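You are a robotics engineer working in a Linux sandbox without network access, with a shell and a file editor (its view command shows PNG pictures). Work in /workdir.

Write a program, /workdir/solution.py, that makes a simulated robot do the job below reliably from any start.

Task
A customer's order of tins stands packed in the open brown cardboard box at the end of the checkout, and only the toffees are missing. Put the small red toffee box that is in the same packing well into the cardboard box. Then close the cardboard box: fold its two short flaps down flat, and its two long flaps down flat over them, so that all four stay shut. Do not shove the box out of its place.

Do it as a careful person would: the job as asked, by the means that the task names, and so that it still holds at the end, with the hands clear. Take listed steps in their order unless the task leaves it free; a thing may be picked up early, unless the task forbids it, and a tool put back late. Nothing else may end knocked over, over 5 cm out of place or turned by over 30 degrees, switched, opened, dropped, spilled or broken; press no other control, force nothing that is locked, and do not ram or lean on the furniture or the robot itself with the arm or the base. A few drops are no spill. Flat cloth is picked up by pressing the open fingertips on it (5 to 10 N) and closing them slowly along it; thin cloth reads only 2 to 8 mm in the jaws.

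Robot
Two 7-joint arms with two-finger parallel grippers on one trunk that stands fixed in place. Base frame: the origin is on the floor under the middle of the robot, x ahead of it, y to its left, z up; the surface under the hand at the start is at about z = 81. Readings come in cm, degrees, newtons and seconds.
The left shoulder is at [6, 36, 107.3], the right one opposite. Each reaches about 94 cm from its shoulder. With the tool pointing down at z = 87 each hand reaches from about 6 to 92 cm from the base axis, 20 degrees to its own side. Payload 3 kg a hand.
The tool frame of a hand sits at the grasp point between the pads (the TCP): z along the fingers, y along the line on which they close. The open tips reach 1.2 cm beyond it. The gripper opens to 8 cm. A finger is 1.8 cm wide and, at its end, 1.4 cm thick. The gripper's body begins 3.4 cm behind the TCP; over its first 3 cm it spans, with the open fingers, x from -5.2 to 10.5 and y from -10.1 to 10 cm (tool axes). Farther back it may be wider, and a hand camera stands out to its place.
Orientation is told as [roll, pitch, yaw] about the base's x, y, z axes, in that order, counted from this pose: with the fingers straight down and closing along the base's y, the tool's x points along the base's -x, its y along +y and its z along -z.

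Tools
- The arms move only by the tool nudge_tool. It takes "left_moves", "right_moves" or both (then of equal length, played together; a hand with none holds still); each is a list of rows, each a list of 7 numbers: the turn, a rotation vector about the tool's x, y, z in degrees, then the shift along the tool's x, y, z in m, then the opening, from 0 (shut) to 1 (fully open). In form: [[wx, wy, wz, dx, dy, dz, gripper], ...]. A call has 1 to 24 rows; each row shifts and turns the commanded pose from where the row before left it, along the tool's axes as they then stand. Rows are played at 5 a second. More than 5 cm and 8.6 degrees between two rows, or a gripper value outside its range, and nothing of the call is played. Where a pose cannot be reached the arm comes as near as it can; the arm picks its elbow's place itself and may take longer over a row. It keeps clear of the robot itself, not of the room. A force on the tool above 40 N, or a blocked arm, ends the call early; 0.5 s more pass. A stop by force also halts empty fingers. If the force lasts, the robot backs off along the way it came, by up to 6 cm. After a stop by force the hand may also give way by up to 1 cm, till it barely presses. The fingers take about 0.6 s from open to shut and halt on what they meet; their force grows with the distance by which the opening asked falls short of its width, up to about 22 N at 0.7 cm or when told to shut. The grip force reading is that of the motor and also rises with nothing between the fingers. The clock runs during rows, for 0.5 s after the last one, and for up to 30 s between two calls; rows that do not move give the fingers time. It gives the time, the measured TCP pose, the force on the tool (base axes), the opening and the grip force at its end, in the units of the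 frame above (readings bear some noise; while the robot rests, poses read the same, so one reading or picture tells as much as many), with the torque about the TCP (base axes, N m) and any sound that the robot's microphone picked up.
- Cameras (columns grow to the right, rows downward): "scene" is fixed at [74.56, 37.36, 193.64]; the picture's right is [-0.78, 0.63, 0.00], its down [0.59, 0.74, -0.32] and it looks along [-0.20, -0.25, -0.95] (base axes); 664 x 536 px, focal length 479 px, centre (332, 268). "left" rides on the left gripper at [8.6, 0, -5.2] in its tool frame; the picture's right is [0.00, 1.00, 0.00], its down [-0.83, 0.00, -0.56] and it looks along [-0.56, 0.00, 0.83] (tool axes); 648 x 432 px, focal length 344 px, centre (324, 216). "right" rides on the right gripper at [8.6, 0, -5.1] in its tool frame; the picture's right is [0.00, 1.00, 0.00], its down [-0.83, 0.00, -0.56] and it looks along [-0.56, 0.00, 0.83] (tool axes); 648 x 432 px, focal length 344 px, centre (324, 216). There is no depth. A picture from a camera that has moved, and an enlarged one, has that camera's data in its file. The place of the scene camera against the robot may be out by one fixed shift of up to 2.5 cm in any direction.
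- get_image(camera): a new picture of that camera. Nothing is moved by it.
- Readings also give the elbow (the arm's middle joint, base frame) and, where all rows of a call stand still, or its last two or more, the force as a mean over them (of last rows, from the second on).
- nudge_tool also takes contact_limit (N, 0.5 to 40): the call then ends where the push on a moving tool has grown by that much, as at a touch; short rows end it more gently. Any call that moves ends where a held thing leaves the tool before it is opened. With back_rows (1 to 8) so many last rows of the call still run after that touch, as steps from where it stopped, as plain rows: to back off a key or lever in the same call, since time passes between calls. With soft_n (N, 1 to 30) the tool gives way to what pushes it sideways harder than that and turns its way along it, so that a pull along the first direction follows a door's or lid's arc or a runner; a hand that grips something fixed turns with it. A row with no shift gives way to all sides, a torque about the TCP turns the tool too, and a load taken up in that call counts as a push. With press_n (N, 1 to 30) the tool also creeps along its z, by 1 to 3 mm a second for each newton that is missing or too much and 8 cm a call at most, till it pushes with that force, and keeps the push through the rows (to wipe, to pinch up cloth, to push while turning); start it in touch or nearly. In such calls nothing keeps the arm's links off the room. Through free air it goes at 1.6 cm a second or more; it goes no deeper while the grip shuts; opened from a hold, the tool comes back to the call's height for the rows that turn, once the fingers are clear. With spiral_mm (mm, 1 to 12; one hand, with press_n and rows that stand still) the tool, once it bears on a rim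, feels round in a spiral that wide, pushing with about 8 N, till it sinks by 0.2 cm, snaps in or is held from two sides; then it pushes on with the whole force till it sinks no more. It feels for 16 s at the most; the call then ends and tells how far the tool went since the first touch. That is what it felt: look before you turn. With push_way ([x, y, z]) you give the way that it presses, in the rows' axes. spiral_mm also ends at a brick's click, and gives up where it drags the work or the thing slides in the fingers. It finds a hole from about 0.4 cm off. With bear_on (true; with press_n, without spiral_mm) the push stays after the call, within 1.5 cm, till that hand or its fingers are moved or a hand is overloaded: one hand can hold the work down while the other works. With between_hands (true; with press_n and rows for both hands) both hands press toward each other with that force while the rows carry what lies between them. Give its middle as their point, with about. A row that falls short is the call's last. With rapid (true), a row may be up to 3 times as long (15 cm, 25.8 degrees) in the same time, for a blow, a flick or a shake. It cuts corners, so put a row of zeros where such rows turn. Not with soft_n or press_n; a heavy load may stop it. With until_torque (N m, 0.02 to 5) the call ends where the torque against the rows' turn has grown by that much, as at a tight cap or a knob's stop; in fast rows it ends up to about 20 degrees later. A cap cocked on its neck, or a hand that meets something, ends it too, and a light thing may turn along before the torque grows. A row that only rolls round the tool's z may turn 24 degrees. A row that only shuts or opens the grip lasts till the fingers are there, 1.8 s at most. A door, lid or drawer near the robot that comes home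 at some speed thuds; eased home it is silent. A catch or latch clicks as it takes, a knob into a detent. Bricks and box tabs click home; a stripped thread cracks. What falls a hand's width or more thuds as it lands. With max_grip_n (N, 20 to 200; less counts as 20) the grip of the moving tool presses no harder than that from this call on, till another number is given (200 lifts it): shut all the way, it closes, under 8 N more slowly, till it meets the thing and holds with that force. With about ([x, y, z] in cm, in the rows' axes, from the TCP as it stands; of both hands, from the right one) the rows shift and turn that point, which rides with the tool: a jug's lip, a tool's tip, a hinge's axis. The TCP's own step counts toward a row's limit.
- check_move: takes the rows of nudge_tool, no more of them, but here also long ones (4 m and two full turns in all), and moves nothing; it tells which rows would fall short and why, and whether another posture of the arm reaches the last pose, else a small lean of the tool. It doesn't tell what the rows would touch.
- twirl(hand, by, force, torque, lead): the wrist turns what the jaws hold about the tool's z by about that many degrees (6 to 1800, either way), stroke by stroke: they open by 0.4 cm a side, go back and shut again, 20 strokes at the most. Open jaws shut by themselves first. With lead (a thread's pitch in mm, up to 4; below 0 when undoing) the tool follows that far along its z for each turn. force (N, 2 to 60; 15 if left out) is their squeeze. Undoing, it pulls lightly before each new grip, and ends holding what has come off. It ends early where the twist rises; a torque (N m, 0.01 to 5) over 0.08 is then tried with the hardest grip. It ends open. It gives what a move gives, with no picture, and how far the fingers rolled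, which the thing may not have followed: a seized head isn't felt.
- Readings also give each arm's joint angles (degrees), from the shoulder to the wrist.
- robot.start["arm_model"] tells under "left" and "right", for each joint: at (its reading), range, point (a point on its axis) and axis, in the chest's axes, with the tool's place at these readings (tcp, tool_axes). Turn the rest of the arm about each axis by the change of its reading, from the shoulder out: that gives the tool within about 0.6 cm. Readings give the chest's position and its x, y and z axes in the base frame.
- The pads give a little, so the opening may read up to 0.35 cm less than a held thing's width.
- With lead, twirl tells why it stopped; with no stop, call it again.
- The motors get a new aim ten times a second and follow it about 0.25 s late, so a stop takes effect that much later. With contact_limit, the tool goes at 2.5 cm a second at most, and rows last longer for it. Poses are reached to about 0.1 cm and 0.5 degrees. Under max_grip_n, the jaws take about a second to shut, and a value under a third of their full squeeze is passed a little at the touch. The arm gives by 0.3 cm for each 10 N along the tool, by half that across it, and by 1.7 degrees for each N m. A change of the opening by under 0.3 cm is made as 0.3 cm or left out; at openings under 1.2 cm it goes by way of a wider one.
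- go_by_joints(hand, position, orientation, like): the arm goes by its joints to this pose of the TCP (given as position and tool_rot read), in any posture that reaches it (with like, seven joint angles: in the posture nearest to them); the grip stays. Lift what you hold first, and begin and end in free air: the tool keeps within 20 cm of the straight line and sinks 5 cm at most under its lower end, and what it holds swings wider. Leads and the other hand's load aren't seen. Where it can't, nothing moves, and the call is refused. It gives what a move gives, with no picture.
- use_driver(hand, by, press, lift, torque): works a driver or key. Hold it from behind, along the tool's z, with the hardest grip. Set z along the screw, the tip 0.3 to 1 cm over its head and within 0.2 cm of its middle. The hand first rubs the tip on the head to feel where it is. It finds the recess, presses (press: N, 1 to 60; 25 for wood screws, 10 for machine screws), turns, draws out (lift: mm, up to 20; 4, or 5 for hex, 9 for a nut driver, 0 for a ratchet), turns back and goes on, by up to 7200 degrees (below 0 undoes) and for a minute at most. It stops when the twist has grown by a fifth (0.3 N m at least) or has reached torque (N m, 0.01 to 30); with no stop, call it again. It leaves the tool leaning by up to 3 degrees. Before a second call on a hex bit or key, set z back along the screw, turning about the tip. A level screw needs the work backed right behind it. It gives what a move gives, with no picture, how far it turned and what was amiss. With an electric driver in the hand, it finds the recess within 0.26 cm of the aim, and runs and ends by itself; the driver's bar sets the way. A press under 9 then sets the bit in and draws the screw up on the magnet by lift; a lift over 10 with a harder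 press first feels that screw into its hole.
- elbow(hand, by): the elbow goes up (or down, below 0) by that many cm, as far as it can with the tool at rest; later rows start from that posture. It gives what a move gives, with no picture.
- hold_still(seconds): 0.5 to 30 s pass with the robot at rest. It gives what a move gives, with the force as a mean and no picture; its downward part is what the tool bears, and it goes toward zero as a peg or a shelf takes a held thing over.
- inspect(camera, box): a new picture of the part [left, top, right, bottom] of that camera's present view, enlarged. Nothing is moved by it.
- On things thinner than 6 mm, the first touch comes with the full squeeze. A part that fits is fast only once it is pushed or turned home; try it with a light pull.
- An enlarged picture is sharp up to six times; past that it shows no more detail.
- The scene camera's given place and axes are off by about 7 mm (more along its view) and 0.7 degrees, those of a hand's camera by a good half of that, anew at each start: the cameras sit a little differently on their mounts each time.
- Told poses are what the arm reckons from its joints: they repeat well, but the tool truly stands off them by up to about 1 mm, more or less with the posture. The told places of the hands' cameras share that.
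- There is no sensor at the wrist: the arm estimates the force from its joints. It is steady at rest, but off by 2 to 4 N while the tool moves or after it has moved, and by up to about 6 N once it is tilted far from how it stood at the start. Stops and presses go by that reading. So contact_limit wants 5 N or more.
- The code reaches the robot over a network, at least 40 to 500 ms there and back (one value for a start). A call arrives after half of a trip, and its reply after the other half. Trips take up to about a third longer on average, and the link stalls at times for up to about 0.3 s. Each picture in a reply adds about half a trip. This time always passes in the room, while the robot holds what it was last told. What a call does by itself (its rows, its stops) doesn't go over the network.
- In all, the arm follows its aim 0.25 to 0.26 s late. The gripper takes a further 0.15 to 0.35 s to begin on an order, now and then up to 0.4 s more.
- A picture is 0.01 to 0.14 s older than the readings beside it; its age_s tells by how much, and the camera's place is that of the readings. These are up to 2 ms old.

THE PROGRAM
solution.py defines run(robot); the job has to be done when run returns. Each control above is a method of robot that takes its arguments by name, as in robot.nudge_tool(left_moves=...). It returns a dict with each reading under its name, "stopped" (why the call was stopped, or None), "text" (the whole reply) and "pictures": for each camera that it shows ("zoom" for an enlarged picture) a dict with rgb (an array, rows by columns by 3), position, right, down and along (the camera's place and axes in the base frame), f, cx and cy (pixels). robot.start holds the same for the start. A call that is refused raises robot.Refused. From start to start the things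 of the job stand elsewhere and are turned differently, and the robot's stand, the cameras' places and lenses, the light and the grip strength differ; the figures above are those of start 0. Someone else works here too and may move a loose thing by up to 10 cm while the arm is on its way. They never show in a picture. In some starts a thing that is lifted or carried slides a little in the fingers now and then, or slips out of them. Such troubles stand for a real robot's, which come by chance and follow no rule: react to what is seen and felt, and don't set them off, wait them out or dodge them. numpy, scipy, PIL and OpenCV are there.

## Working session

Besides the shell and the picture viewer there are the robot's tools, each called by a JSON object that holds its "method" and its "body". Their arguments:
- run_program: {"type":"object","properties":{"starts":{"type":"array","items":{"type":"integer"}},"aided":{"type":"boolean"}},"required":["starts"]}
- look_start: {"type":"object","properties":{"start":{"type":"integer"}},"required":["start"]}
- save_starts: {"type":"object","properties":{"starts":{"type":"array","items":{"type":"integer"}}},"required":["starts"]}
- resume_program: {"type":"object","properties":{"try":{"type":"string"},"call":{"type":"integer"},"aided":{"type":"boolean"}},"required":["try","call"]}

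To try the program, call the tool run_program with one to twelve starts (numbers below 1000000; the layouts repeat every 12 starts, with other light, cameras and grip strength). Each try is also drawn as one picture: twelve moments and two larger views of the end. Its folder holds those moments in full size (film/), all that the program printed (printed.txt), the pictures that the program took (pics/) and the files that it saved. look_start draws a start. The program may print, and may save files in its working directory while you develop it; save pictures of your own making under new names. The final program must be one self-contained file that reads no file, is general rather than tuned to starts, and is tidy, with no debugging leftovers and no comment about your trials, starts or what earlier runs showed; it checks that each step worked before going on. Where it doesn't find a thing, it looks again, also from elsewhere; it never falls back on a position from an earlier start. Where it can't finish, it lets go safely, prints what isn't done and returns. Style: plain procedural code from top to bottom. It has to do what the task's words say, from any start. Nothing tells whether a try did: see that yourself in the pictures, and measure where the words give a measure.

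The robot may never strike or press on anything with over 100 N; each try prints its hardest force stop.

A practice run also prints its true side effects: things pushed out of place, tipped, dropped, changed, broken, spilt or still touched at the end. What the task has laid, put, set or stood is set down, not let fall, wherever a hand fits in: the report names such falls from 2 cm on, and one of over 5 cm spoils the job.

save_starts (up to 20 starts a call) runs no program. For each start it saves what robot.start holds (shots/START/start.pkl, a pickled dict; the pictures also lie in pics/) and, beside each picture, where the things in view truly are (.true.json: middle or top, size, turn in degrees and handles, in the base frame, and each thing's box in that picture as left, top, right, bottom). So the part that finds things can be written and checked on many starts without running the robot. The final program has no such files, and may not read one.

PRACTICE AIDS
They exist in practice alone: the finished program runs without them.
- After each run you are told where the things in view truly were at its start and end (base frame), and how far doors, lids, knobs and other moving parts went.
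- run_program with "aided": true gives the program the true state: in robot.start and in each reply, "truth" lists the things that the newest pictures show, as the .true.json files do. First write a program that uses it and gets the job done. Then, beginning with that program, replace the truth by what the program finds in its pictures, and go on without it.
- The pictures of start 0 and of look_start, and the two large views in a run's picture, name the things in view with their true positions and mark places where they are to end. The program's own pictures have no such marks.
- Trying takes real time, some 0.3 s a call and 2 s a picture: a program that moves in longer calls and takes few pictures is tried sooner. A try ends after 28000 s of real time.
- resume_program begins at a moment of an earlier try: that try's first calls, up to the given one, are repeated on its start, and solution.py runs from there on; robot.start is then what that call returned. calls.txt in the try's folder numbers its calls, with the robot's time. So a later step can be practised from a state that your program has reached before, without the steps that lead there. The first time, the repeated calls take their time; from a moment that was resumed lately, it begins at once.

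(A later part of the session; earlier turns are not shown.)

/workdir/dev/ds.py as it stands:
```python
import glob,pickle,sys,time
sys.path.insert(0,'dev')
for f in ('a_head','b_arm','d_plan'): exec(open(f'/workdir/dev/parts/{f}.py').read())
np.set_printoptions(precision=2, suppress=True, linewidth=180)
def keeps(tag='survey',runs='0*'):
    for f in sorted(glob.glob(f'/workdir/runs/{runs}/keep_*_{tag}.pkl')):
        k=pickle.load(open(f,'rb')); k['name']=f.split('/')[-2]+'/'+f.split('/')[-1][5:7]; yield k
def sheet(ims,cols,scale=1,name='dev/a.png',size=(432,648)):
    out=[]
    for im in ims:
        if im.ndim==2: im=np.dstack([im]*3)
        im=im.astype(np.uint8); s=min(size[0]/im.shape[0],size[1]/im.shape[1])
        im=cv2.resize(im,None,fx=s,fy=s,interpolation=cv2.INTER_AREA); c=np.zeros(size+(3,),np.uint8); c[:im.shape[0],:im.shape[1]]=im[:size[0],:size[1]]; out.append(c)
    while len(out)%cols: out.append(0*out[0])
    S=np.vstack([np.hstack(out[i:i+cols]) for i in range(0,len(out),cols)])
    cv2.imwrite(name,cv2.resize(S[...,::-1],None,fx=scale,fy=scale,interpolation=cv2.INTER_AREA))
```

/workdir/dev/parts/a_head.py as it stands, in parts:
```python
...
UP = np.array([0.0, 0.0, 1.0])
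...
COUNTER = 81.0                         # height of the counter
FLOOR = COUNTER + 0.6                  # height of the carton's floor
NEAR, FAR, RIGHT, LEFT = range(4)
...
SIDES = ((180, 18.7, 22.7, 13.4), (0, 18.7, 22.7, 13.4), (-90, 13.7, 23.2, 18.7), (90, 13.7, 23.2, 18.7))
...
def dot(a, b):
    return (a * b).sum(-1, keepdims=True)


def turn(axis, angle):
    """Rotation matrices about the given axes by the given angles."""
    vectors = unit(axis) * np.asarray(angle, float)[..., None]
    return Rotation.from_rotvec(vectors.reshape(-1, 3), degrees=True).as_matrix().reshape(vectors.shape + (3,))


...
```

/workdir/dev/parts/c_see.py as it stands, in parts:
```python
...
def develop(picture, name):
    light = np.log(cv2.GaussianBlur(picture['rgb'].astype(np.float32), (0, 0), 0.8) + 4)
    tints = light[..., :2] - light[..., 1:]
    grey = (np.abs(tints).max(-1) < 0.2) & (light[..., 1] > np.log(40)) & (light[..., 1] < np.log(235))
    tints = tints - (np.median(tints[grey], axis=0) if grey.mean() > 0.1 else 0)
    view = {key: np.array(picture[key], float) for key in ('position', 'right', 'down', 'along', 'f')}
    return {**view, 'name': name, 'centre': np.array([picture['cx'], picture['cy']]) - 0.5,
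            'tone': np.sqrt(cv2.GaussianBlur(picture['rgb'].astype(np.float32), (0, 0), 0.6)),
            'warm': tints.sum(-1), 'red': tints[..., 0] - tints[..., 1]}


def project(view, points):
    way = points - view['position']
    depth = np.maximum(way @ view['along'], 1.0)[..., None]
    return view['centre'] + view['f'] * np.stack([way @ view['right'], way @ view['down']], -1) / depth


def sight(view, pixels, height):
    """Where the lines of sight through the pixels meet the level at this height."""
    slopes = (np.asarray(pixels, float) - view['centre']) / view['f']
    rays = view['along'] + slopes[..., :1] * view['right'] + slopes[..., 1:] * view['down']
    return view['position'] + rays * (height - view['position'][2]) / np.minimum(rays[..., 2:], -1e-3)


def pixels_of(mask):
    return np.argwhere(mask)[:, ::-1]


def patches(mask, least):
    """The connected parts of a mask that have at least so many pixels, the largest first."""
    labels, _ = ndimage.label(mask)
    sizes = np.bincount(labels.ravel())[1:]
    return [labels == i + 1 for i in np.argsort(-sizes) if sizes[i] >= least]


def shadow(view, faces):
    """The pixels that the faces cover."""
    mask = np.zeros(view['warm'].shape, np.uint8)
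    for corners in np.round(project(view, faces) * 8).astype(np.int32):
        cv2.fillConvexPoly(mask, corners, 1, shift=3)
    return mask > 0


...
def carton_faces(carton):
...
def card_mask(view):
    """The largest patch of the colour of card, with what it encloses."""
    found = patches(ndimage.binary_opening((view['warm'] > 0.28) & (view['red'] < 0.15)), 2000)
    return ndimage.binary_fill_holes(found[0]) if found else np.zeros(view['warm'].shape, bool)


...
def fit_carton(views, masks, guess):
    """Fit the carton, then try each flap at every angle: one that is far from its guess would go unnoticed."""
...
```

View /workdir/dev/a.png

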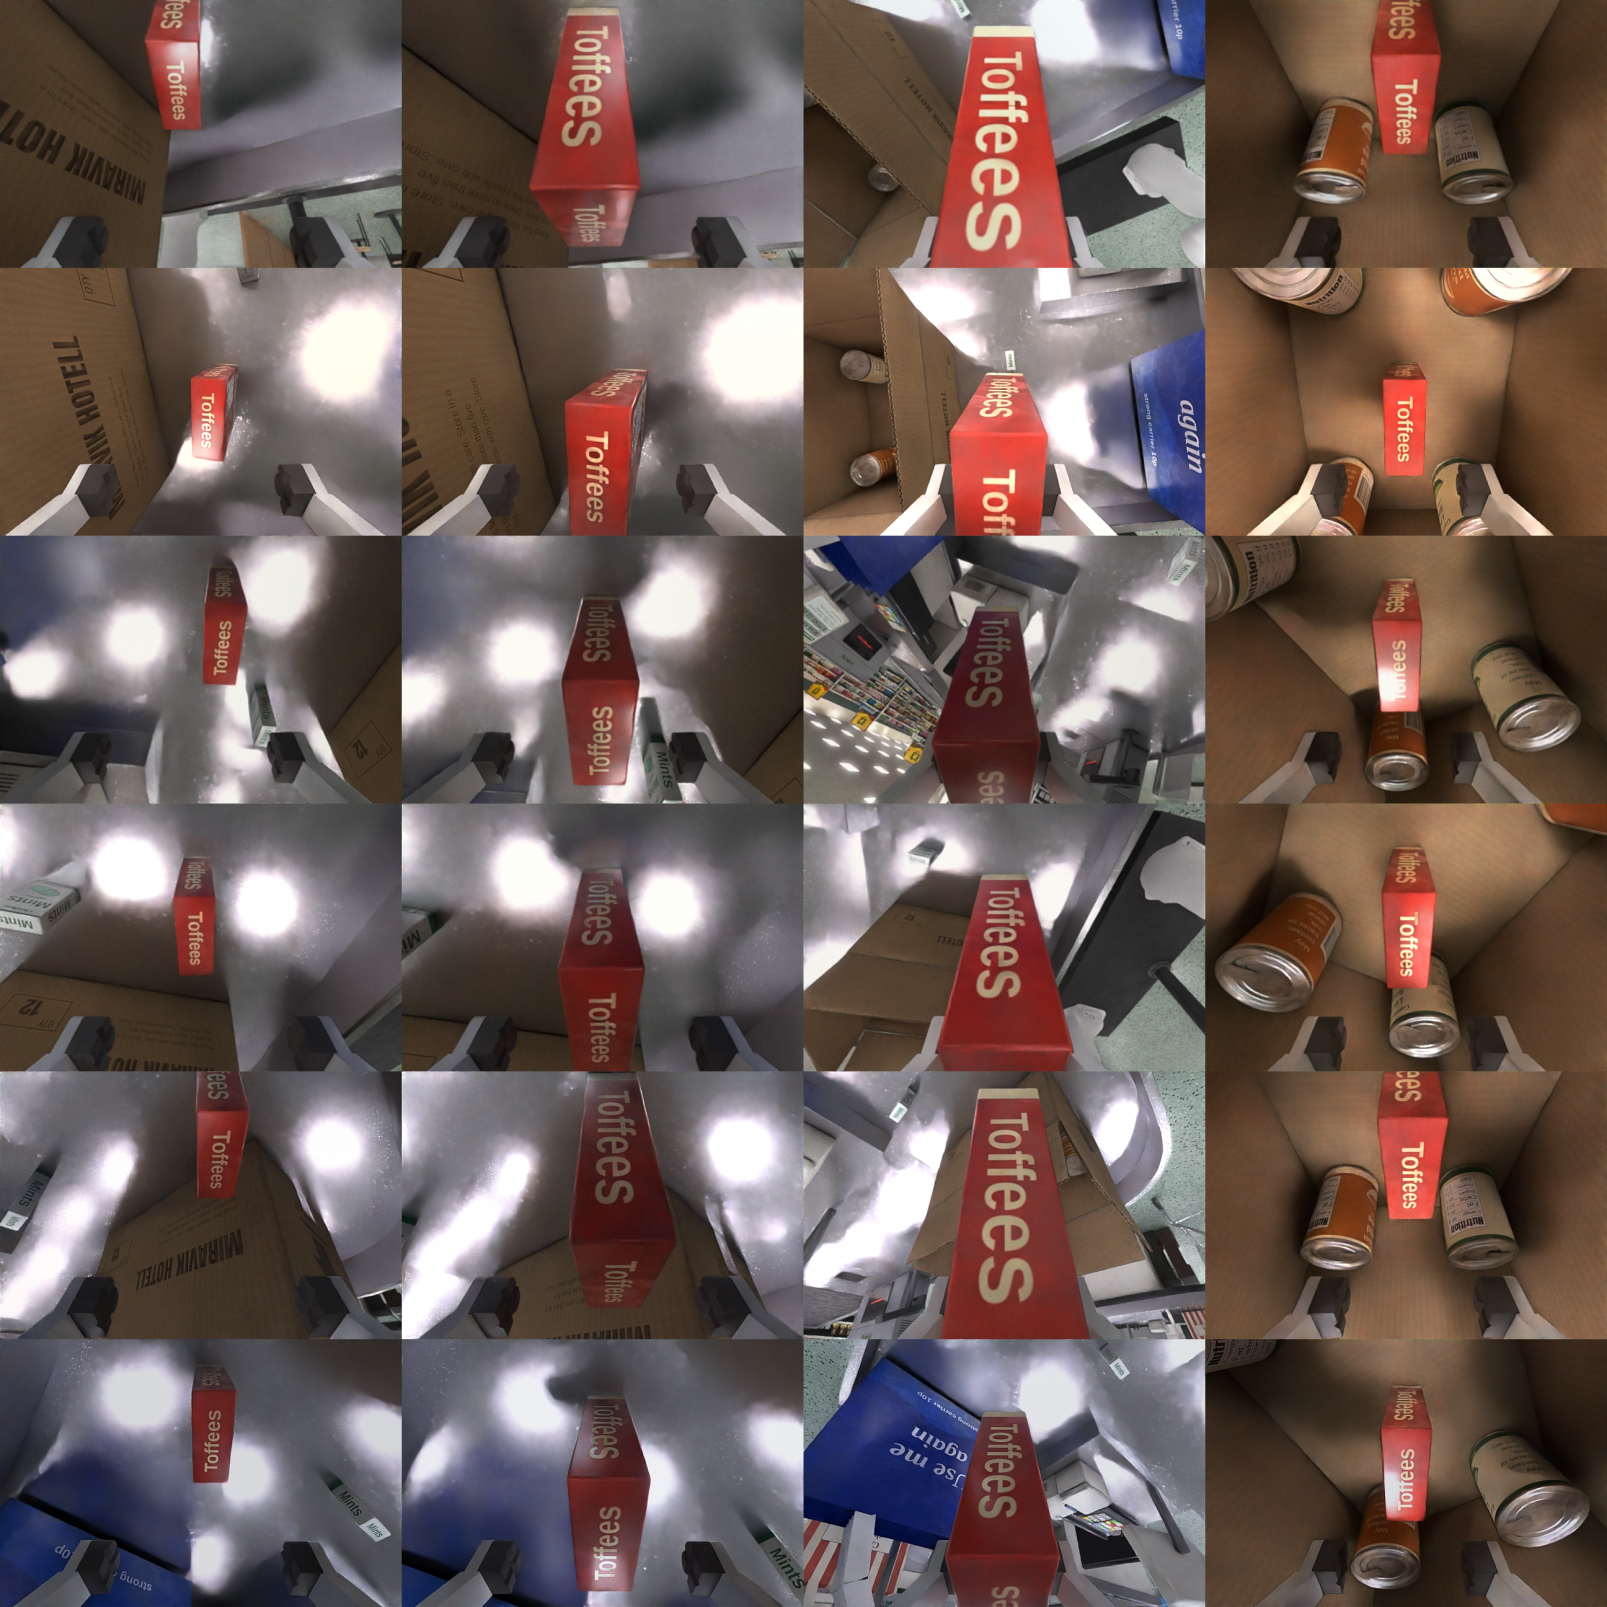

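```bash
cd /workdir; cat > dev/parts/c_see2.py <<'EOF'


def hidden_by(view, carton, point):
    """The pixels in which the carton would hide something at this point."""
    faces = carton_faces(carton)
    normals = np.cross(faces[:, 1] - faces[:, 0], faces[:, 2] - faces[:, 0])
    between = (dot(normals, view['position'] - faces[:, 0]) * dot(normals, point - faces[:, 0]))[:, 0] < 0
    ahead = ((faces - view['position']) @ view['along']).min(1) > 2
    return shadow(view, faces[between & ahead])


def in_carton(carton, point):
    local = (point[:2] - carton[:2]) @ turn(UP, carton[2])[:2, :2]
    return bool((np.abs(local) < [SIDES[FAR][1], SIDES[LEFT][1]]).all())


def red_outlines(view):
    """The convex outlines of the red patches, the largest first. They close over lettering and glare."""
    red = ndimage.binary_opening((view['red'] > 0.25) & (view['red'] + view['warm'] > 0.55))
    return [cv2.convexHull(np.int32(pixels_of(patch & red)))[:, 0]
            for patch in patches(ndimage.binary_dilation(red, iterations=3), 120)[:8]]


def window(view, outlines, carton, point):
    """A small picture of the 30 cm around the point: 1 where it is red, 0 where it is not, and where neither is known."""
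    scale = 96 * max((point - view['position']) @ view['along'], 10) / (30 * view['f'])
    corner = 47.5 - scale * project(view, point)
    red = np.zeros(view['red'].shape, np.float32)
    for outline in outlines:
        cv2.fillConvexPoly(red, outline, 1)
    layers = np.dstack([red, np.maximum(red, ~hidden_by(view, carton, point))])
    layers = cv2.warpAffine(layers, np.column_stack([np.eye(2) * scale, corner]), (96, 96))
    return {**view, 'f': view['f'] * scale, 'centre': view['centre'] * scale + corner, 'red': layers[..., 0], 'known': layers[..., 1]}


def match(windows, place, size, base):
    """How well a box of this size, standing at [x, y, yaw], covers the red in the windows, from 0 to 1."""
    corners = np.r_[place[:2], base] + (CORNERS * size) @ turn(UP, place[2]).T
    both, either = 0.0, 1.0
    for view in windows:
        covered = np.zeros((96, 96), np.uint8)
        cv2.fillConvexPoly(covered, cv2.convexHull(np.int32(project(view, corners) * 16)), 255, cv2.LINE_AA, 4)
        covered = covered * view['known'] / 255
        both += np.minimum(covered, view['red']).sum()
        either += np.maximum(covered, view['red']).sum()
    return both / either


def find_toffees(views, carton):
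    """The best fit of the toffee box, in any stance, to a red patch within reach; None if there is none."""
    outlines = [red_outlines(view) for view in views]
    seeds = []
    for view, own in zip(views, outlines):
        for outline in own:
            seed = sight(view, (outline.min(0) + outline.max(0)) / 2, COUNTER + 5)
            if seed[0] > 25 and np.hypot(seed[0], abs(seed[1]) - 15) < 95 and all(np.linalg.norm(seed - other) > 4 for other in seeds):
                seeds.append(seed)
    best = {'match': 0.5}
    for seed in seeds:
        windows = [window(view, own, carton, seed) for view, own in zip(views, outlines)]
        base = FLOOR if in_carton(carton, seed) else COUNTER
        for size, yaw in itertools.product(STANCES, (0, 60, 120)):
            first = np.r_[seed[:2], yaw]
            if match(windows, first, size, base) < 0.15:
                continue
            fit = optimize.minimize(lambda place: -match(windows, place, size, base), first, method='Nelder-Mead',
                                    options={'initial_simplex': first + np.vstack([np.diag([2, 2, 25]), [-1, -1, -15]]),
                                             'xatol': 0.3, 'fatol': 0.003, 'maxfev': 100})
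            if -fit.fun > best['match']:
                best = {'top': np.r_[fit.x[:2], base + size[2]], 'yaw': fit.x[2], 'size': size, 'match': -fit.fun}
    return best if 'top' in best else None
EOF
sed -i 's/^TOFFEES = .*/STANCES = np.array([[8, 3.2, 12], [12, 3.2, 8], [12, 8, 3.2]])   # length, width and height of the toffee box: upright, on edge, flat\nTOFFEES = STANCES[0]\nCORNERS = np.array(list(itertools.product((-0.5, 0.5), (-0.5, 0.5), (0, 1))))/' dev/parts/a_head.py
cat > dev/v5.py <<'EOF'
exec(open('dev/ds.py').read()); exec(open('dev/parts/c_see.py').read()); exec(open('dev/parts/c_see2.py').read())
def err(t,T):
    if t is None: return 'NONE'
    return f"err {np.round(t['top'][:2]-T['centre'][:2],1)} yaw {(t['yaw']-T['yaw']+90)%180-90:.0f} h {t['size'][2]} m {t['match']:.2f}"
tag=sys.argv[1]
for k in keeps(tag,sys.argv[2] if len(sys.argv)>2 else '0*'):
    if tag=='survey' and (k['carton'][3]<0): continue
    views=[develop(p,n) for n,p in k['pictures'].items()]; c=k['carton']
    if tag=='survey':
        masks=[card_mask(v) for v in views]; c,sh,share=fit_carton(views,masks,c)
        for v,s in zip(views,sh): v['position']+=s
    t0=time.time()
    print(k['name'],'in' if in_carton(c,np.array(k['toffee']['centre'])) else '  ',err(find_toffees(views,c),k['toffee']),'t %.1f'%(time.time()-t0),flush=True)
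EOF
python dev/v5.py survey > /tmp/o1.txt & (python dev/v5.py near > /tmp/o2.txt; python dev/v5.py close >/tmp/o3.txt;  python dev/v5.py placed > /tmp/o4.txt); wait; cat /tmp/o1.txt; paste /tmp/o2.txt /tmp/o3.txt; cat /tmp/o4.txt
```

```text
008_start1/01    err [0.4 0.8] yaw 7 h 12.0 m 0.86 t 0.3
008_start1/02    err [0.3 0.9] yaw 4 h 12.0 m 0.86 t 0.3
008_start1/07 in err [0.3 0.5] yaw -1 h 12.0 m 0.83 t 0.2
008_start5/01    err [0.9 0.2] yaw -2 h 12.0 m 0.76 t 0.2
008_start5/02    err [0.9 0.2] yaw -2 h 12.0 m 0.76 t 0.2
008_start5/07 in err [0.9 0.2] yaw 1 h 12.0 m 0.86 t 0.3
008_start8/01    err [-0.1  0.8] yaw 0 h 12.0 m 0.77 t 0.3
008_start8/06 in err [-0.5  0.9] yaw -2 h 12.0 m 0.70 t 0.3
008_start9/01    err [0.3 0.3] yaw 0 h 12.0 m 0.87 t 0.2
008_start9/02    err [0.3 0.2] yaw -0 h 12.0 m 0.87 t 0.2
008_start9/07 in err [0.7 0. ] yaw -1 h 12.0 m 0.82 t 0.3
009_start36/01    err [-0. -0.] yaw 0 h 12.0 m 0.87 t 0.2
009_start36/06 in err [-0.1 -0.1] yaw -2 h 12.0 m 0.76 t 0.3
009_start37/01    err [-0.4  0.2] yaw 7 h 12.0 m 0.78 t 0.3
009_start37/02    err [-0.4  0.1] yaw 5 h 12.0 m 0.79 t 0.2
009_start37/07 in err [-0.4 -0.2] yaw -1 h 12.0 m 0.80 t 0.4
009_start38/01    err [ 0.5 -0. ] yaw -6 h 12.0 m 0.71 t 0.3
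009_start38/06 in err [ 0.6 -0.3] yaw -2 h 12.0 m 0.90 t 0.4
009_start39/01    err [0.1 0.5] yaw -1 h 12.0 m 0.77 t 0.2
009_start39/06 in err [0.  0.3] yaw -2 h 12.0 m 0.81 t 0.4
009_start40/01    NONE t 0.2
009_start40/02    NONE t 0.3
009_start40/07 in err [ 0.2 -0.6] yaw 2 h 12.0 m 0.83 t 0.2
009_start41/01    err [ 0.5 -0.3] yaw -1 h 12.0 m 0.75 t 0.3
009_start41/02    err [ 0.4 -0.4] yaw -1 h 12.0 m 0.75 t 0.3
009_start41/07 in err [ 0.3 -0.3] yaw 4 h 12.0 m 0.88 t 0.2
009_start42/01    err [1.2 0. ] yaw -15 h 12.0 m 0.63 t 0.1
009_start42/02    err [ 1.1 -0.1] yaw -9 h 12.0 m 0.61 t 0.2
009_start42/07 in err [ 0.4 -0.1] yaw 1 h 12.0 m 0.92 t 0.2
009_start43/01    err [-0.5  0.4] yaw -3 h 12.0 m 0.78 t 0.4
009_start43/02    err [-0.5  0.5] yaw -4 h 12.0 m 0.81 t 0.4
009_start43/07 in err [-0.1  0.5] yaw 3 h 12.0 m 0.88 t 0.2
009_start44/01    err [-0.5  0.2] yaw -1 h 12.0 m 0.86 t 0.4
009_start44/06 in err [-0.5  0.4] yaw 2 h 12.0 m 0.79 t 0.1
009_start45/01    err [-0.4 -0.1] yaw 4 h 12.0 m 0.85 t 0.1
009_start45/02    err [-0.3 -0.1] yaw 1 h 12.0 m 0.87 t 0.1
009_start46/01    err [0.2 0. ] yaw -4 h 12.0 m 0.73 t 0.2
009_start46/02    err [0.2 0.2] yaw -5 h 12.0 m 0.72 t 0.2
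009_start46/07 in err [0.7 0. ] yaw 1 h 12.0 m 0.90 t 0.2
009_start47/01    err [-0.2  0.4] yaw 2 h 12.0 m 0.72 t 0.4
009_start47/06 in err [-0.1 -0.2] yaw -4 h 12.0 m 0.73 t 0.4
008_start1/03    err [3.3 0.8] yaw 1 h 8.0 m 0.86 t 0.1	008_start1/04    err [0.2 0.3] yaw 3 h 12.0 m 0.83 t 0.1
008_start5/03    err [0.4 4.3] yaw -4 h 8.0 m 0.83 t 0.1	008_start5/04    err [-0.4  1.2] yaw -2 h 12.0 m 0.92 t 0.3
008_start8/02    err [-0.3  0.4] yaw 1 h 12.0 m 0.90 t 0.1	008_start8/03    err [0.4 1.2] yaw 0 h 12.0 m 0.92 t 0.2
008_start9/03    err [-0.3  2.9] yaw -0 h 8.0 m 0.85 t 0.1	008_start9/04    err [0.1 0.8] yaw -1 h 12.0 m 0.85 t 0.1
009_start36/02    err [-0.1  0.4] yaw 1 h 12.0 m 0.95 t 0.2	009_start36/03    err [-0.9  0.1] yaw 15 h 12.0 m 0.88 t 0.3
009_start37/03    err [-0.1  0.3] yaw -5 h 12.0 m 0.78 t 0.2	009_start37/04    err [-2.9  2.4] yaw 3 h 8.0 m 0.88 t 0.1
009_start38/02    err [ 2.7 -1.2] yaw -3 h 8.0 m 0.90 t 0.2	009_start38/03    err [13.3 -9.8] yaw 21 h 3.2 m 0.77 t 0.1
009_start39/02    err [ 0.1 -0.2] yaw 1 h 12.0 m 0.81 t 0.1	009_start39/03    err [-0.  -0.7] yaw 1 h 12.0 m 0.90 t 0.1
009_start40/03    err [ 3.  -0.5] yaw -1 h 8.0 m 0.82 t 0.2	009_start40/04    err [ 1.2 -0.6] yaw -1 h 12.0 m 0.81 t 0.2
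009_start41/03    err [2.6 5.7] yaw -8 h 8.0 m 0.73 t 0.1	009_start41/04    err [0.5 1.3] yaw 2 h 12.0 m 0.91 t 0.2
009_start42/03    err [-0.1  0.8] yaw 1 h 12.0 m 0.92 t 0.2	009_start42/04    err [-0.2  0.9] yaw 0 h 12.0 m 0.95 t 0.1
009_start43/03    err [-1.7  2.3] yaw 0 h 8.0 m 0.84 t 0.2	009_start43/04    err [-0.8  0.6] yaw 0 h 12.0 m 0.82 t 0.1
009_start44/02    err [-0.3  0. ] yaw -1 h 12.0 m 0.94 t 0.2	009_start44/03    err [0.1 0.5] yaw 0 h 12.0 m 0.92 t 0.2
009_start45/03    err [-0.3  0.7] yaw 1 h 12.0 m 0.90 t 0.2	009_start45/04    err [-0.4  1. ] yaw -1 h 12.0 m 0.91 t 0.1
009_start46/03    err [ 0.6 -0.9] yaw -3 h 12.0 m 0.79 t 0.3	009_start46/04    err [ 0.5 -0.7] yaw -1 h 12.0 m 0.87 t 0.1
009_start47/02    err [ 0.1 -0.3] yaw -1 h 12.0 m 0.87 t 0.1	009_start47/03    err [ 0.4 -1. ] yaw -0 h 12.0 m 0.91 t 0.1
008_start1/06 in err [0.3 0.2] yaw -0 h 12.0 m 0.90 t 0.1
008_start5/06 in err [0.9 0.2] yaw 0 h 12.0 m 0.95 t 0.1
008_start8/05 in err [-0.8 -0.5] yaw 0 h 12.0 m 0.93 t 0.1
008_start9/06 in err [ 2.9 -0.3] yaw -0 h 8.0 m 0.85 t 0.1
009_start36/05 in err [-0.1 -0. ] yaw -0 h 12.0 m 0.95 t 0.1
009_start37/06 in err [-0.4 -0.2] yaw 0 h 12.0 m 0.81 t 0.2
009_start38/05 in err [-1.4 -0.1] yaw -1 h 12.0 m 0.90 t 0.1
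009_start39/05 in err [-0.   0.1] yaw -0 h 12.0 m 0.81 t 0.3
009_start40/06 in err [ 1.9 -2.2] yaw -2 h 8.0 m 0.85 t 0.1
009_start41/06 in err [-0.2 -1.1] yaw -0 h 12.0 m 0.92 t 0.1
009_start42/06 in err [0.7 0.3] yaw 0 h 12.0 m 0.94 t 0.1
009_start43/06 in err [0.2 1.6] yaw 1 h 8.0 m 0.84 t 0.2
009_start44/05 in err [ 0.2 -0.3] yaw 1 h 12.0 m 0.95 t 0.1
009_start46/06 in err [ 0.7 -0.5] yaw -1 h 12.0 m 0.88 t 0.1
009_start47/05 in err [0.5 0.4] yaw -1 h 12.0 m 0.85 t 0.1
```

```bash
cd /workdir/dev/parts; wc -l *; cat a_head.py b_arm.py
```

```text
  111 a_head.py
  199 b_arm.py
  143 c_see.py
   71 c_see2.py
   10 c_truth.py
  138 d_plan.py
  142 e_job0.py
   20 x_probe.py
   33 z_dev.py
  867 total
"""Put the toffee box into the open carton, then fold the carton's four flaps shut.

Lengths are in cm and angles in degrees, in the robot's base frame. The carton is held as
[x, y, yaw, four flap angles]; a flap's angle is 0 upright, above 0 outward and -90 when shut.
"""
import itertools

import cv2
import numpy as np
from scipy import ndimage, optimize
from scipy.spatial.transform import Rotation

UP = np.array([0.0, 0.0, 1.0])
DOWN = np.diag([-1.0, 1.0, -1.0])      # tool axes with the fingers straight down
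HANDS = ('left', 'right')

COUNTER = 81.0                         # height of the counter
FLOOR = COUNTER + 0.6                  # height of the carton's floor
NEAR, FAR, RIGHT, LEFT = range(4)
FLAP_NAMES = ('near short', 'far short', 'right long', 'left long')
# Each side of the carton: heading of its outward normal, distance from the middle, hinge height, half width.
SIDES = ((180, 18.7, 22.7, 13.4), (0, 18.7, 22.7, 13.4), (-90, 13.7, 23.2, 18.7), (90, 13.7, 23.2, 18.7))
FLAP = 13.8                            # from a flap's hinge to its free edge
CARD = 0.2                             # half the thickness of the card
SHUT = -90.0
ASIDE = (36.0, 53.0)                   # angles to which a flap may be bent out of an arm's way
TIN = np.array([3.7, 3.7, 5.5])        # half sizes of a tin
STANCES = np.array([[8, 3.2, 12], [12, 3.2, 8], [12, 8, 3.2]])   # length, width and height of the toffee box: upright, on edge, flat
TOFFEES = STANCES[0]
CORNERS = np.array(list(itertools.product((-0.5, 0.5), (-0.5, 0.5), (0, 1))))

TIP = 1.25                             # the fingertips reach this far beyond the TCP
BITE = 2.0                             # the TCP goes this far below the top of the toffee box
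PARKED = np.array([-5.0, -40.0, -4.0, 94.0, 10.0, 111.0, -42.0])   # an arm's joints with its hand high and looking at the work

# Balls [x, y, z, radius] in tool axes that cover the gripper, its camera and the last link.
GRIPPER = np.array([[0, y, z, 2.7] for y in np.linspace(-7.6, 7.6, 7) for z in (-6.3, -9.8)]
                   + [[0, y, -5.1, 1.5] for y in (-8.7, 8.7)] + [[0, y, -12.5, 2.7] for y in (-7, 7)]
                   + [[-3.7, 0, z, 1.9] for z in (-5.5, -7.3)] + [[9.2, 0, -6, 2.2], [6, 0, -7.4, 1.5]]
                   + [[0, 0, z, 4.7] for z in (-13.5, -18.5, -24.2)])
# Balls on the forearm: back from the wrist, sideways along the wrist's axis, radius.
FOREARM = ((0, -0.5, 5.2), (0, 4, 5.2), (0, 8, 5.2), (6, 7.7, 4.7), (12, 6, 4.7), (17, 4, 5),
           (7, 2.5, 4.5), (14, 1, 5), (22, 0, 5.8), (29, 0, 5.8))


class Unfinished(Exception):
    """A step that could not be done."""


# ---------------------------------------------------------------- geometry

def unit(v):
    v = np.asarray(v, float)
    return v / np.linalg.norm(v, axis=-1, keepdims=True)


def dot(a, b):
    return (a * b).sum(-1, keepdims=True)


def turn(axis, angle):
    """Rotation matrices about the given axes by the given angles."""
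    vectors = unit(axis) * np.asarray(angle, float)[..., None]
    return Rotation.from_rotvec(vectors.reshape(-1, 3), degrees=True).as_matrix().reshape(vectors.shape + (3,))


def grid(*values):
    """Every combination of the values, as one array for each argument."""
    return np.array(list(itertools.product(*values)), float).T


def hinge(carton, k):
    """The middle of a flap's hinge, the outward direction and the direction of the hinge."""
    heading, distance, height, _ = SIDES[k]
    angle = np.radians(carton[2] + heading)
    out = np.array([np.cos(angle), np.sin(angle), 0.0])
    return np.array([carton[0], carton[1], COUNTER + height]) + distance * out, out, np.array([-out[1], out[0], 0.0])


def flap_axes(out, angle):
    """The direction from a flap's hinge to its edge, and the normal of its outer face."""
    angle = np.radians(angle)
    return np.sin(angle) * out + np.cos(angle) * UP, np.cos(angle) * out - np.sin(angle) * UP


def with_flap(carton, k, angle):
    carton = carton.copy()
    carton[3 + k] = angle
    return carton


def carton_blocks(carton):
    """The walls and flaps as blocks (middle, axes, half sizes)."""
    blocks = []
    for k, (_, _, height, half) in enumerate(SIDES):
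        pivot, out, along = hinge(carton, k)
        span, normal = flap_axes(out, carton[3 + k])
        blocks.append((pivot - UP * height / 2, np.column_stack([out, along, UP]), np.array([CARD, half + CARD, height / 2])))
        blocks.append((pivot + span * FLAP / 2, np.column_stack([normal, along, span]), np.array([CARD, half, FLAP / 2])))
    return blocks


def clearance(centres, radii, blocks):
    """The least distance from each set of balls to the blocks."""
    least = np.inf
    for middle, axes, half in blocks:
        beyond = np.abs((centres - middle) @ axes) - half
        least = np.minimum(least, np.linalg.norm(np.maximum(beyond, 0), axis=-1) + np.minimum(beyond.max(-1), 0))
    return (least - radii).min(-1)


# ---------------------------------------------------------------- the arms, reckoned

def arm_model(start, hand):
    model, chest = start['arm_model'][hand], np.array(start['chest position'])
    u, _, v = np.linalg.svd(np.array(model['tool_axes']).T)
    return {'at': np.array(model['at']), 'range': np.array(model['range']), 'axes': unit(model['axis']),
            'points': np.array(model['point']) + chest, 'tcp': np.array(model['tcp']) + chest, 'tool': u @ v,
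            'side': 1 if hand == 'left' else -1}


def forward(arm, joints):
    """For each row of joint angles: the TCP, the tool's axes, and each joint's point and axis."""
    rotation, shift = np.tile(np.eye(3), (len(joints), 1, 1)), np.zeros((len(joints), 3))
    points, axes = [], []
    for i in range(7):
        points.append(rotation @ arm['points'][i] + shift)
        axes.append(rotation @ arm['axes'][i])
        rotation = rotation @ turn(arm['axes'][i], joints[:, i] - arm['at'][i])
        shift = points[-1] - rotation @ arm['points'][i]
    return rotation @ arm['tcp'] + shift, rotation @ arm['tool'], np.stack(points, 1), np.stack(axes, 1)


def follow(arm, joints, position, rotation, rounds):
    """Bring the joints to the poses by the least change, as the arm does. Also tells which got there."""
    for done in range(rounds + 1):
        tcp, tool, points, axes = forward(arm, joints)
        error = np.hstack([(position - tcp) / 100, Rotation.from_matrix(rotation @ tool.transpose(0, 2, 1)).as_rotvec()])
        if done == rounds or np.abs(error).max() < 2e-4:
            break
        slopes = np.concatenate([np.cross(axes, (tcp[:, None] - points) / 100), axes], 2)
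        step = np.degrees(slopes @ np.linalg.solve(slopes.transpose(0, 2, 1) @ slopes + 1e-4 * np.eye(6), error[..., None]))[..., 0]
        joints = joints + step / np.maximum(1, np.abs(step).max(1, keepdims=True) / 20)
    inside = ((joints > arm['range'][:, 0] + 4) & (joints < arm['range'][:, 1] - 4)).all(1)
    return joints, (np.abs(error).max(1) < 2e-3) & inside & (joints[:, 3] > 34)


def posture(arm, position, rotation, swivel):
    """Elbow-up joint angles for the poses, the elbow swung sideways by about the swivel."""
    way = position - arm['points'][0]
    joints = np.tile([0.0, 25, 0, 75, 0, 70, 0], (len(position), 1))
    joints[:, 0] = -arm['side'] * np.degrees(np.arctan2(way[:, 1], way[:, 0])) - swivel
    joints[:, 2] = swivel
    _, tool, _, axes = forward(arm, joints)
    roll = dot(Rotation.from_matrix(rotation @ tool.transpose(0, 2, 1)).as_rotvec(degrees=True), axes[:, 6])[:, 0]
    lowest = arm['range'][6].mean() - 180
    joints[:, 6] = (roll - lowest) % 360 + lowest
    return follow(arm, joints, position, rotation, 20)


def arm_balls(arm, joints, extra):
    """Middles and radii of balls that cover the arm, with the extra ones given in tool axes."""
    tcp, tool, points, axes = forward(arm, joints)
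    ahead, inward = -arm['side'] * axes[:, 4], -arm['side'] * axes[:, 5]
    links = [(points[:, 4] - back * ahead + aside * inward, radius) for back, aside, radius in FOREARM]
    links += [(points[:, 3] + aside * axes[:, 3], 5.8) for aside in (-5.5, 0, 5.5)]
    on_tool = np.vstack([GRIPPER, *extra])
    centres = np.concatenate([tcp[:, None] + on_tool[:, :3] @ tool.transpose(0, 2, 1),
                              np.stack([centre for centre, _ in links], 1)], 1)
    return centres, np.r_[on_tool[:, 3], [radius for _, radius in links]]


def finger_balls(width):
    return np.array([[0, side * (width / 2 + aside), z, 1.1] for side in (-1, 1) for aside, z in ((0.6, 0.2), (1.5, -2.2))])


def lean_to_reach(arm, position, rotation):
    """Lean the tool away from the shoulder just as far as the arm needs to reach each position."""
    shoulder = arm['points'][0]
    axis = np.cross(position - shoulder, UP)
    low, high = np.zeros(position.shape[:-1]), np.full(position.shape[:-1], 64.0)

    def too_far(lean):
        z = (turn(axis, lean) @ rotation)[..., 2]
        way = position - 20.7 * z - shoulder
        return np.linalg.norm(way - 8.8 * unit(way - dot(way, z) * z), axis=-1) > 71.1

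    needed = too_far(low)
    for _ in range(7):
        middle = (low + high) / 2
        far = too_far(middle)
        low, high = np.where(far, middle, low), np.where(far, high, middle)
    lean = np.where(needed, high, 0.0)
    return turn(axis, lean) @ rotation, lean


def raised(arm, position, heights):
    """The points at these heights over each position, drawn toward the shoulder where they are out of reach."""
    way = position[:, None, :2] - arm['points'][0, :2]
    rise = np.broadcast_to(heights, (len(position), np.shape(heights)[-1]))[..., None] - arm['points'][0, 2]
    reach = np.maximum(np.linalg.norm(position - arm['points'][0], axis=1), 88.0)[:, None, None]
    way = way * np.minimum(1, np.sqrt(reach ** 2 - rise ** 2) / np.linalg.norm(way, axis=-1, keepdims=True))
    return arm['points'][0] + np.concatenate([way, rise], -1)


def rehearse(arm, positions, rotations, swivel, blocks, extras):
    """Reckon many paths of the tool (path, step, ...) with the blocks and extra balls of each step.

    Gives the joint angles at each path's start and its least clearance, -inf where the arm cannot follow it.
    """
    first, good = posture(arm, positions[:, 0], rotations[:, 0], swivel)
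    joints, room = first.copy(), np.where(good, np.inf, -np.inf)
    for step in range(positions.shape[1]):
        live = np.flatnonzero(room > -3)
        if len(live):
            joints[live], good = follow(arm, joints[live], positions[live, step], rotations[live, step], 5)
            gap = clearance(*arm_balls(arm, joints[live], extras[step]), blocks[step])
            room[live] = np.where(good, np.minimum(room[live], gap), -np.inf)
    return first, room


# ---------------------------------------------------------------- the arms, moved

def tool_pose(job, hand):
    reading = job['reading']
    rotation = Rotation.from_euler('xyz', reading[hand + '_tool_rot'], degrees=True).as_matrix() @ DOWN
    return np.array(reading[hand + '_position']), rotation


def joints_now(job, hand):
    return np.array(job['reading'][hand + '_joint angles'])


def obstacles(job, carton=None):
    return carton_blocks(job['carton'] if carton is None else carton) + job['tins'] + job['bags']


def move(job, hand, positions, rotations, step=3.0, **limits):
    """Take the tool through the poses in rows no longer than the step. Gives why it was stopped, or None."""
    position, rotation = tool_pose(job, hand)
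    rows = []
    for goal, goal_rotation in zip(positions, rotations):
        spin = Rotation.from_matrix(rotation.T @ goal_rotation).as_rotvec(degrees=True)
        count = int(np.ceil(max(np.linalg.norm(goal - position) / step, np.linalg.norm(spin) / 6, 0.1)))
        for _ in range(count):
            shift = rotation.T @ (goal - position) / count / 100
            rows.append([*(spin / count).tolist(), *shift.tolist(), job['opening'][hand]])
            rotation = rotation @ Rotation.from_rotvec(spin / count, degrees=True).as_matrix()
        position = goal
    for first in range(0, len(rows), 24):
        job['reading'] = job['robot'].nudge_tool(**{hand + '_moves': rows[first:first + 24]}, **limits)
        if job['reading']['stopped']:
            return job['reading']['stopped']
    return None


def set_grip(job, hand, width, **limits):
    """Drive the fingers to this width and give the width they have then."""
    job['opening'][hand] = float(width) / 8
    job['reading'] = job['robot'].nudge_tool(**{hand + '_moves': [[0, 0, 0, 0, 0, 0, job['opening'][hand]]] * 4}, **limits)
    return job['reading'][hand + '_width']


def retrace(job, hand, positions, rotations):
    """Go back to the start of a path from wherever on it the tool is."""
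    here = int(np.argmin(np.linalg.norm(positions - tool_pose(job, hand)[0], axis=1)))
    if move(job, hand, positions[:max(here, 1)][::-1], rotations[:max(here, 1)][::-1]):
        raise Unfinished(f'the {hand} hand was stopped on its way back')


def go(job, hand, joints, splits=2):
    """Drive the arm to these joint angles, in shorter stretches if the robot finds no way."""
    tcp, tool, _, _ = forward(job['arms'][hand], joints[None])
    angles = Rotation.from_matrix(tool[0] @ DOWN).as_euler('xyz', degrees=True)
    try:
        job['reading'] = job['robot'].go_by_joints(hand=hand, position=tcp[0].tolist(), orientation=angles.tolist(), like=joints.tolist())
    except job['robot'].Refused:
        if not splits:
            raise
        note(job, ' refused', hand)  # DEV
        return go(job, hand, (joints_now(job, hand) + joints) / 2, splits - 1) or go(job, hand, joints, splits - 1)
    if np.abs(joints_now(job, hand) - joints).max() > 10: note(job, ' posture', hand, joints, joints_now(job, hand))  # DEV
    return job['reading']['stopped']


def travel(job, hand, joints, held=()):
    """Go through free air to these joint angles, in an arch if that leaves more room. Gives why it was stopped, or None."""
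    arm, now = job['arms'][hand], joints_now(job, hand)
    if np.abs(joints - now).max() < 3:
        return None
    extra = [finger_balls(job['reading'][hand + '_width']), *held]
    best, most = None, -np.inf
    for lift in (0, 10, 20, 30):
        via = (now + joints) / 2 - lift * np.eye(7)[1]
        way = np.vstack([np.linspace(now, via, 13)[1:], np.linspace(via, joints, 13)[:-1]])
        room = min(4.0, clearance(*arm_balls(arm, way, extra), obstacles(job)).min())
        if room > most + 0.3:
            best, most = [via, joints] if lift else [joints], room
    if len(best) > 1 or most < 3: note(job, ' travel', hand, len(best), round(most, 1))  # DEV
    for goal in best:
        stopped = go(job, hand, goal)
        if stopped:
            return stopped
    return None


def bring(job, hand, joints):
    stopped = travel(job, hand, joints)
    if stopped:
        raise Unfinished(f'the way of the {hand} arm was blocked: {stopped}')
```

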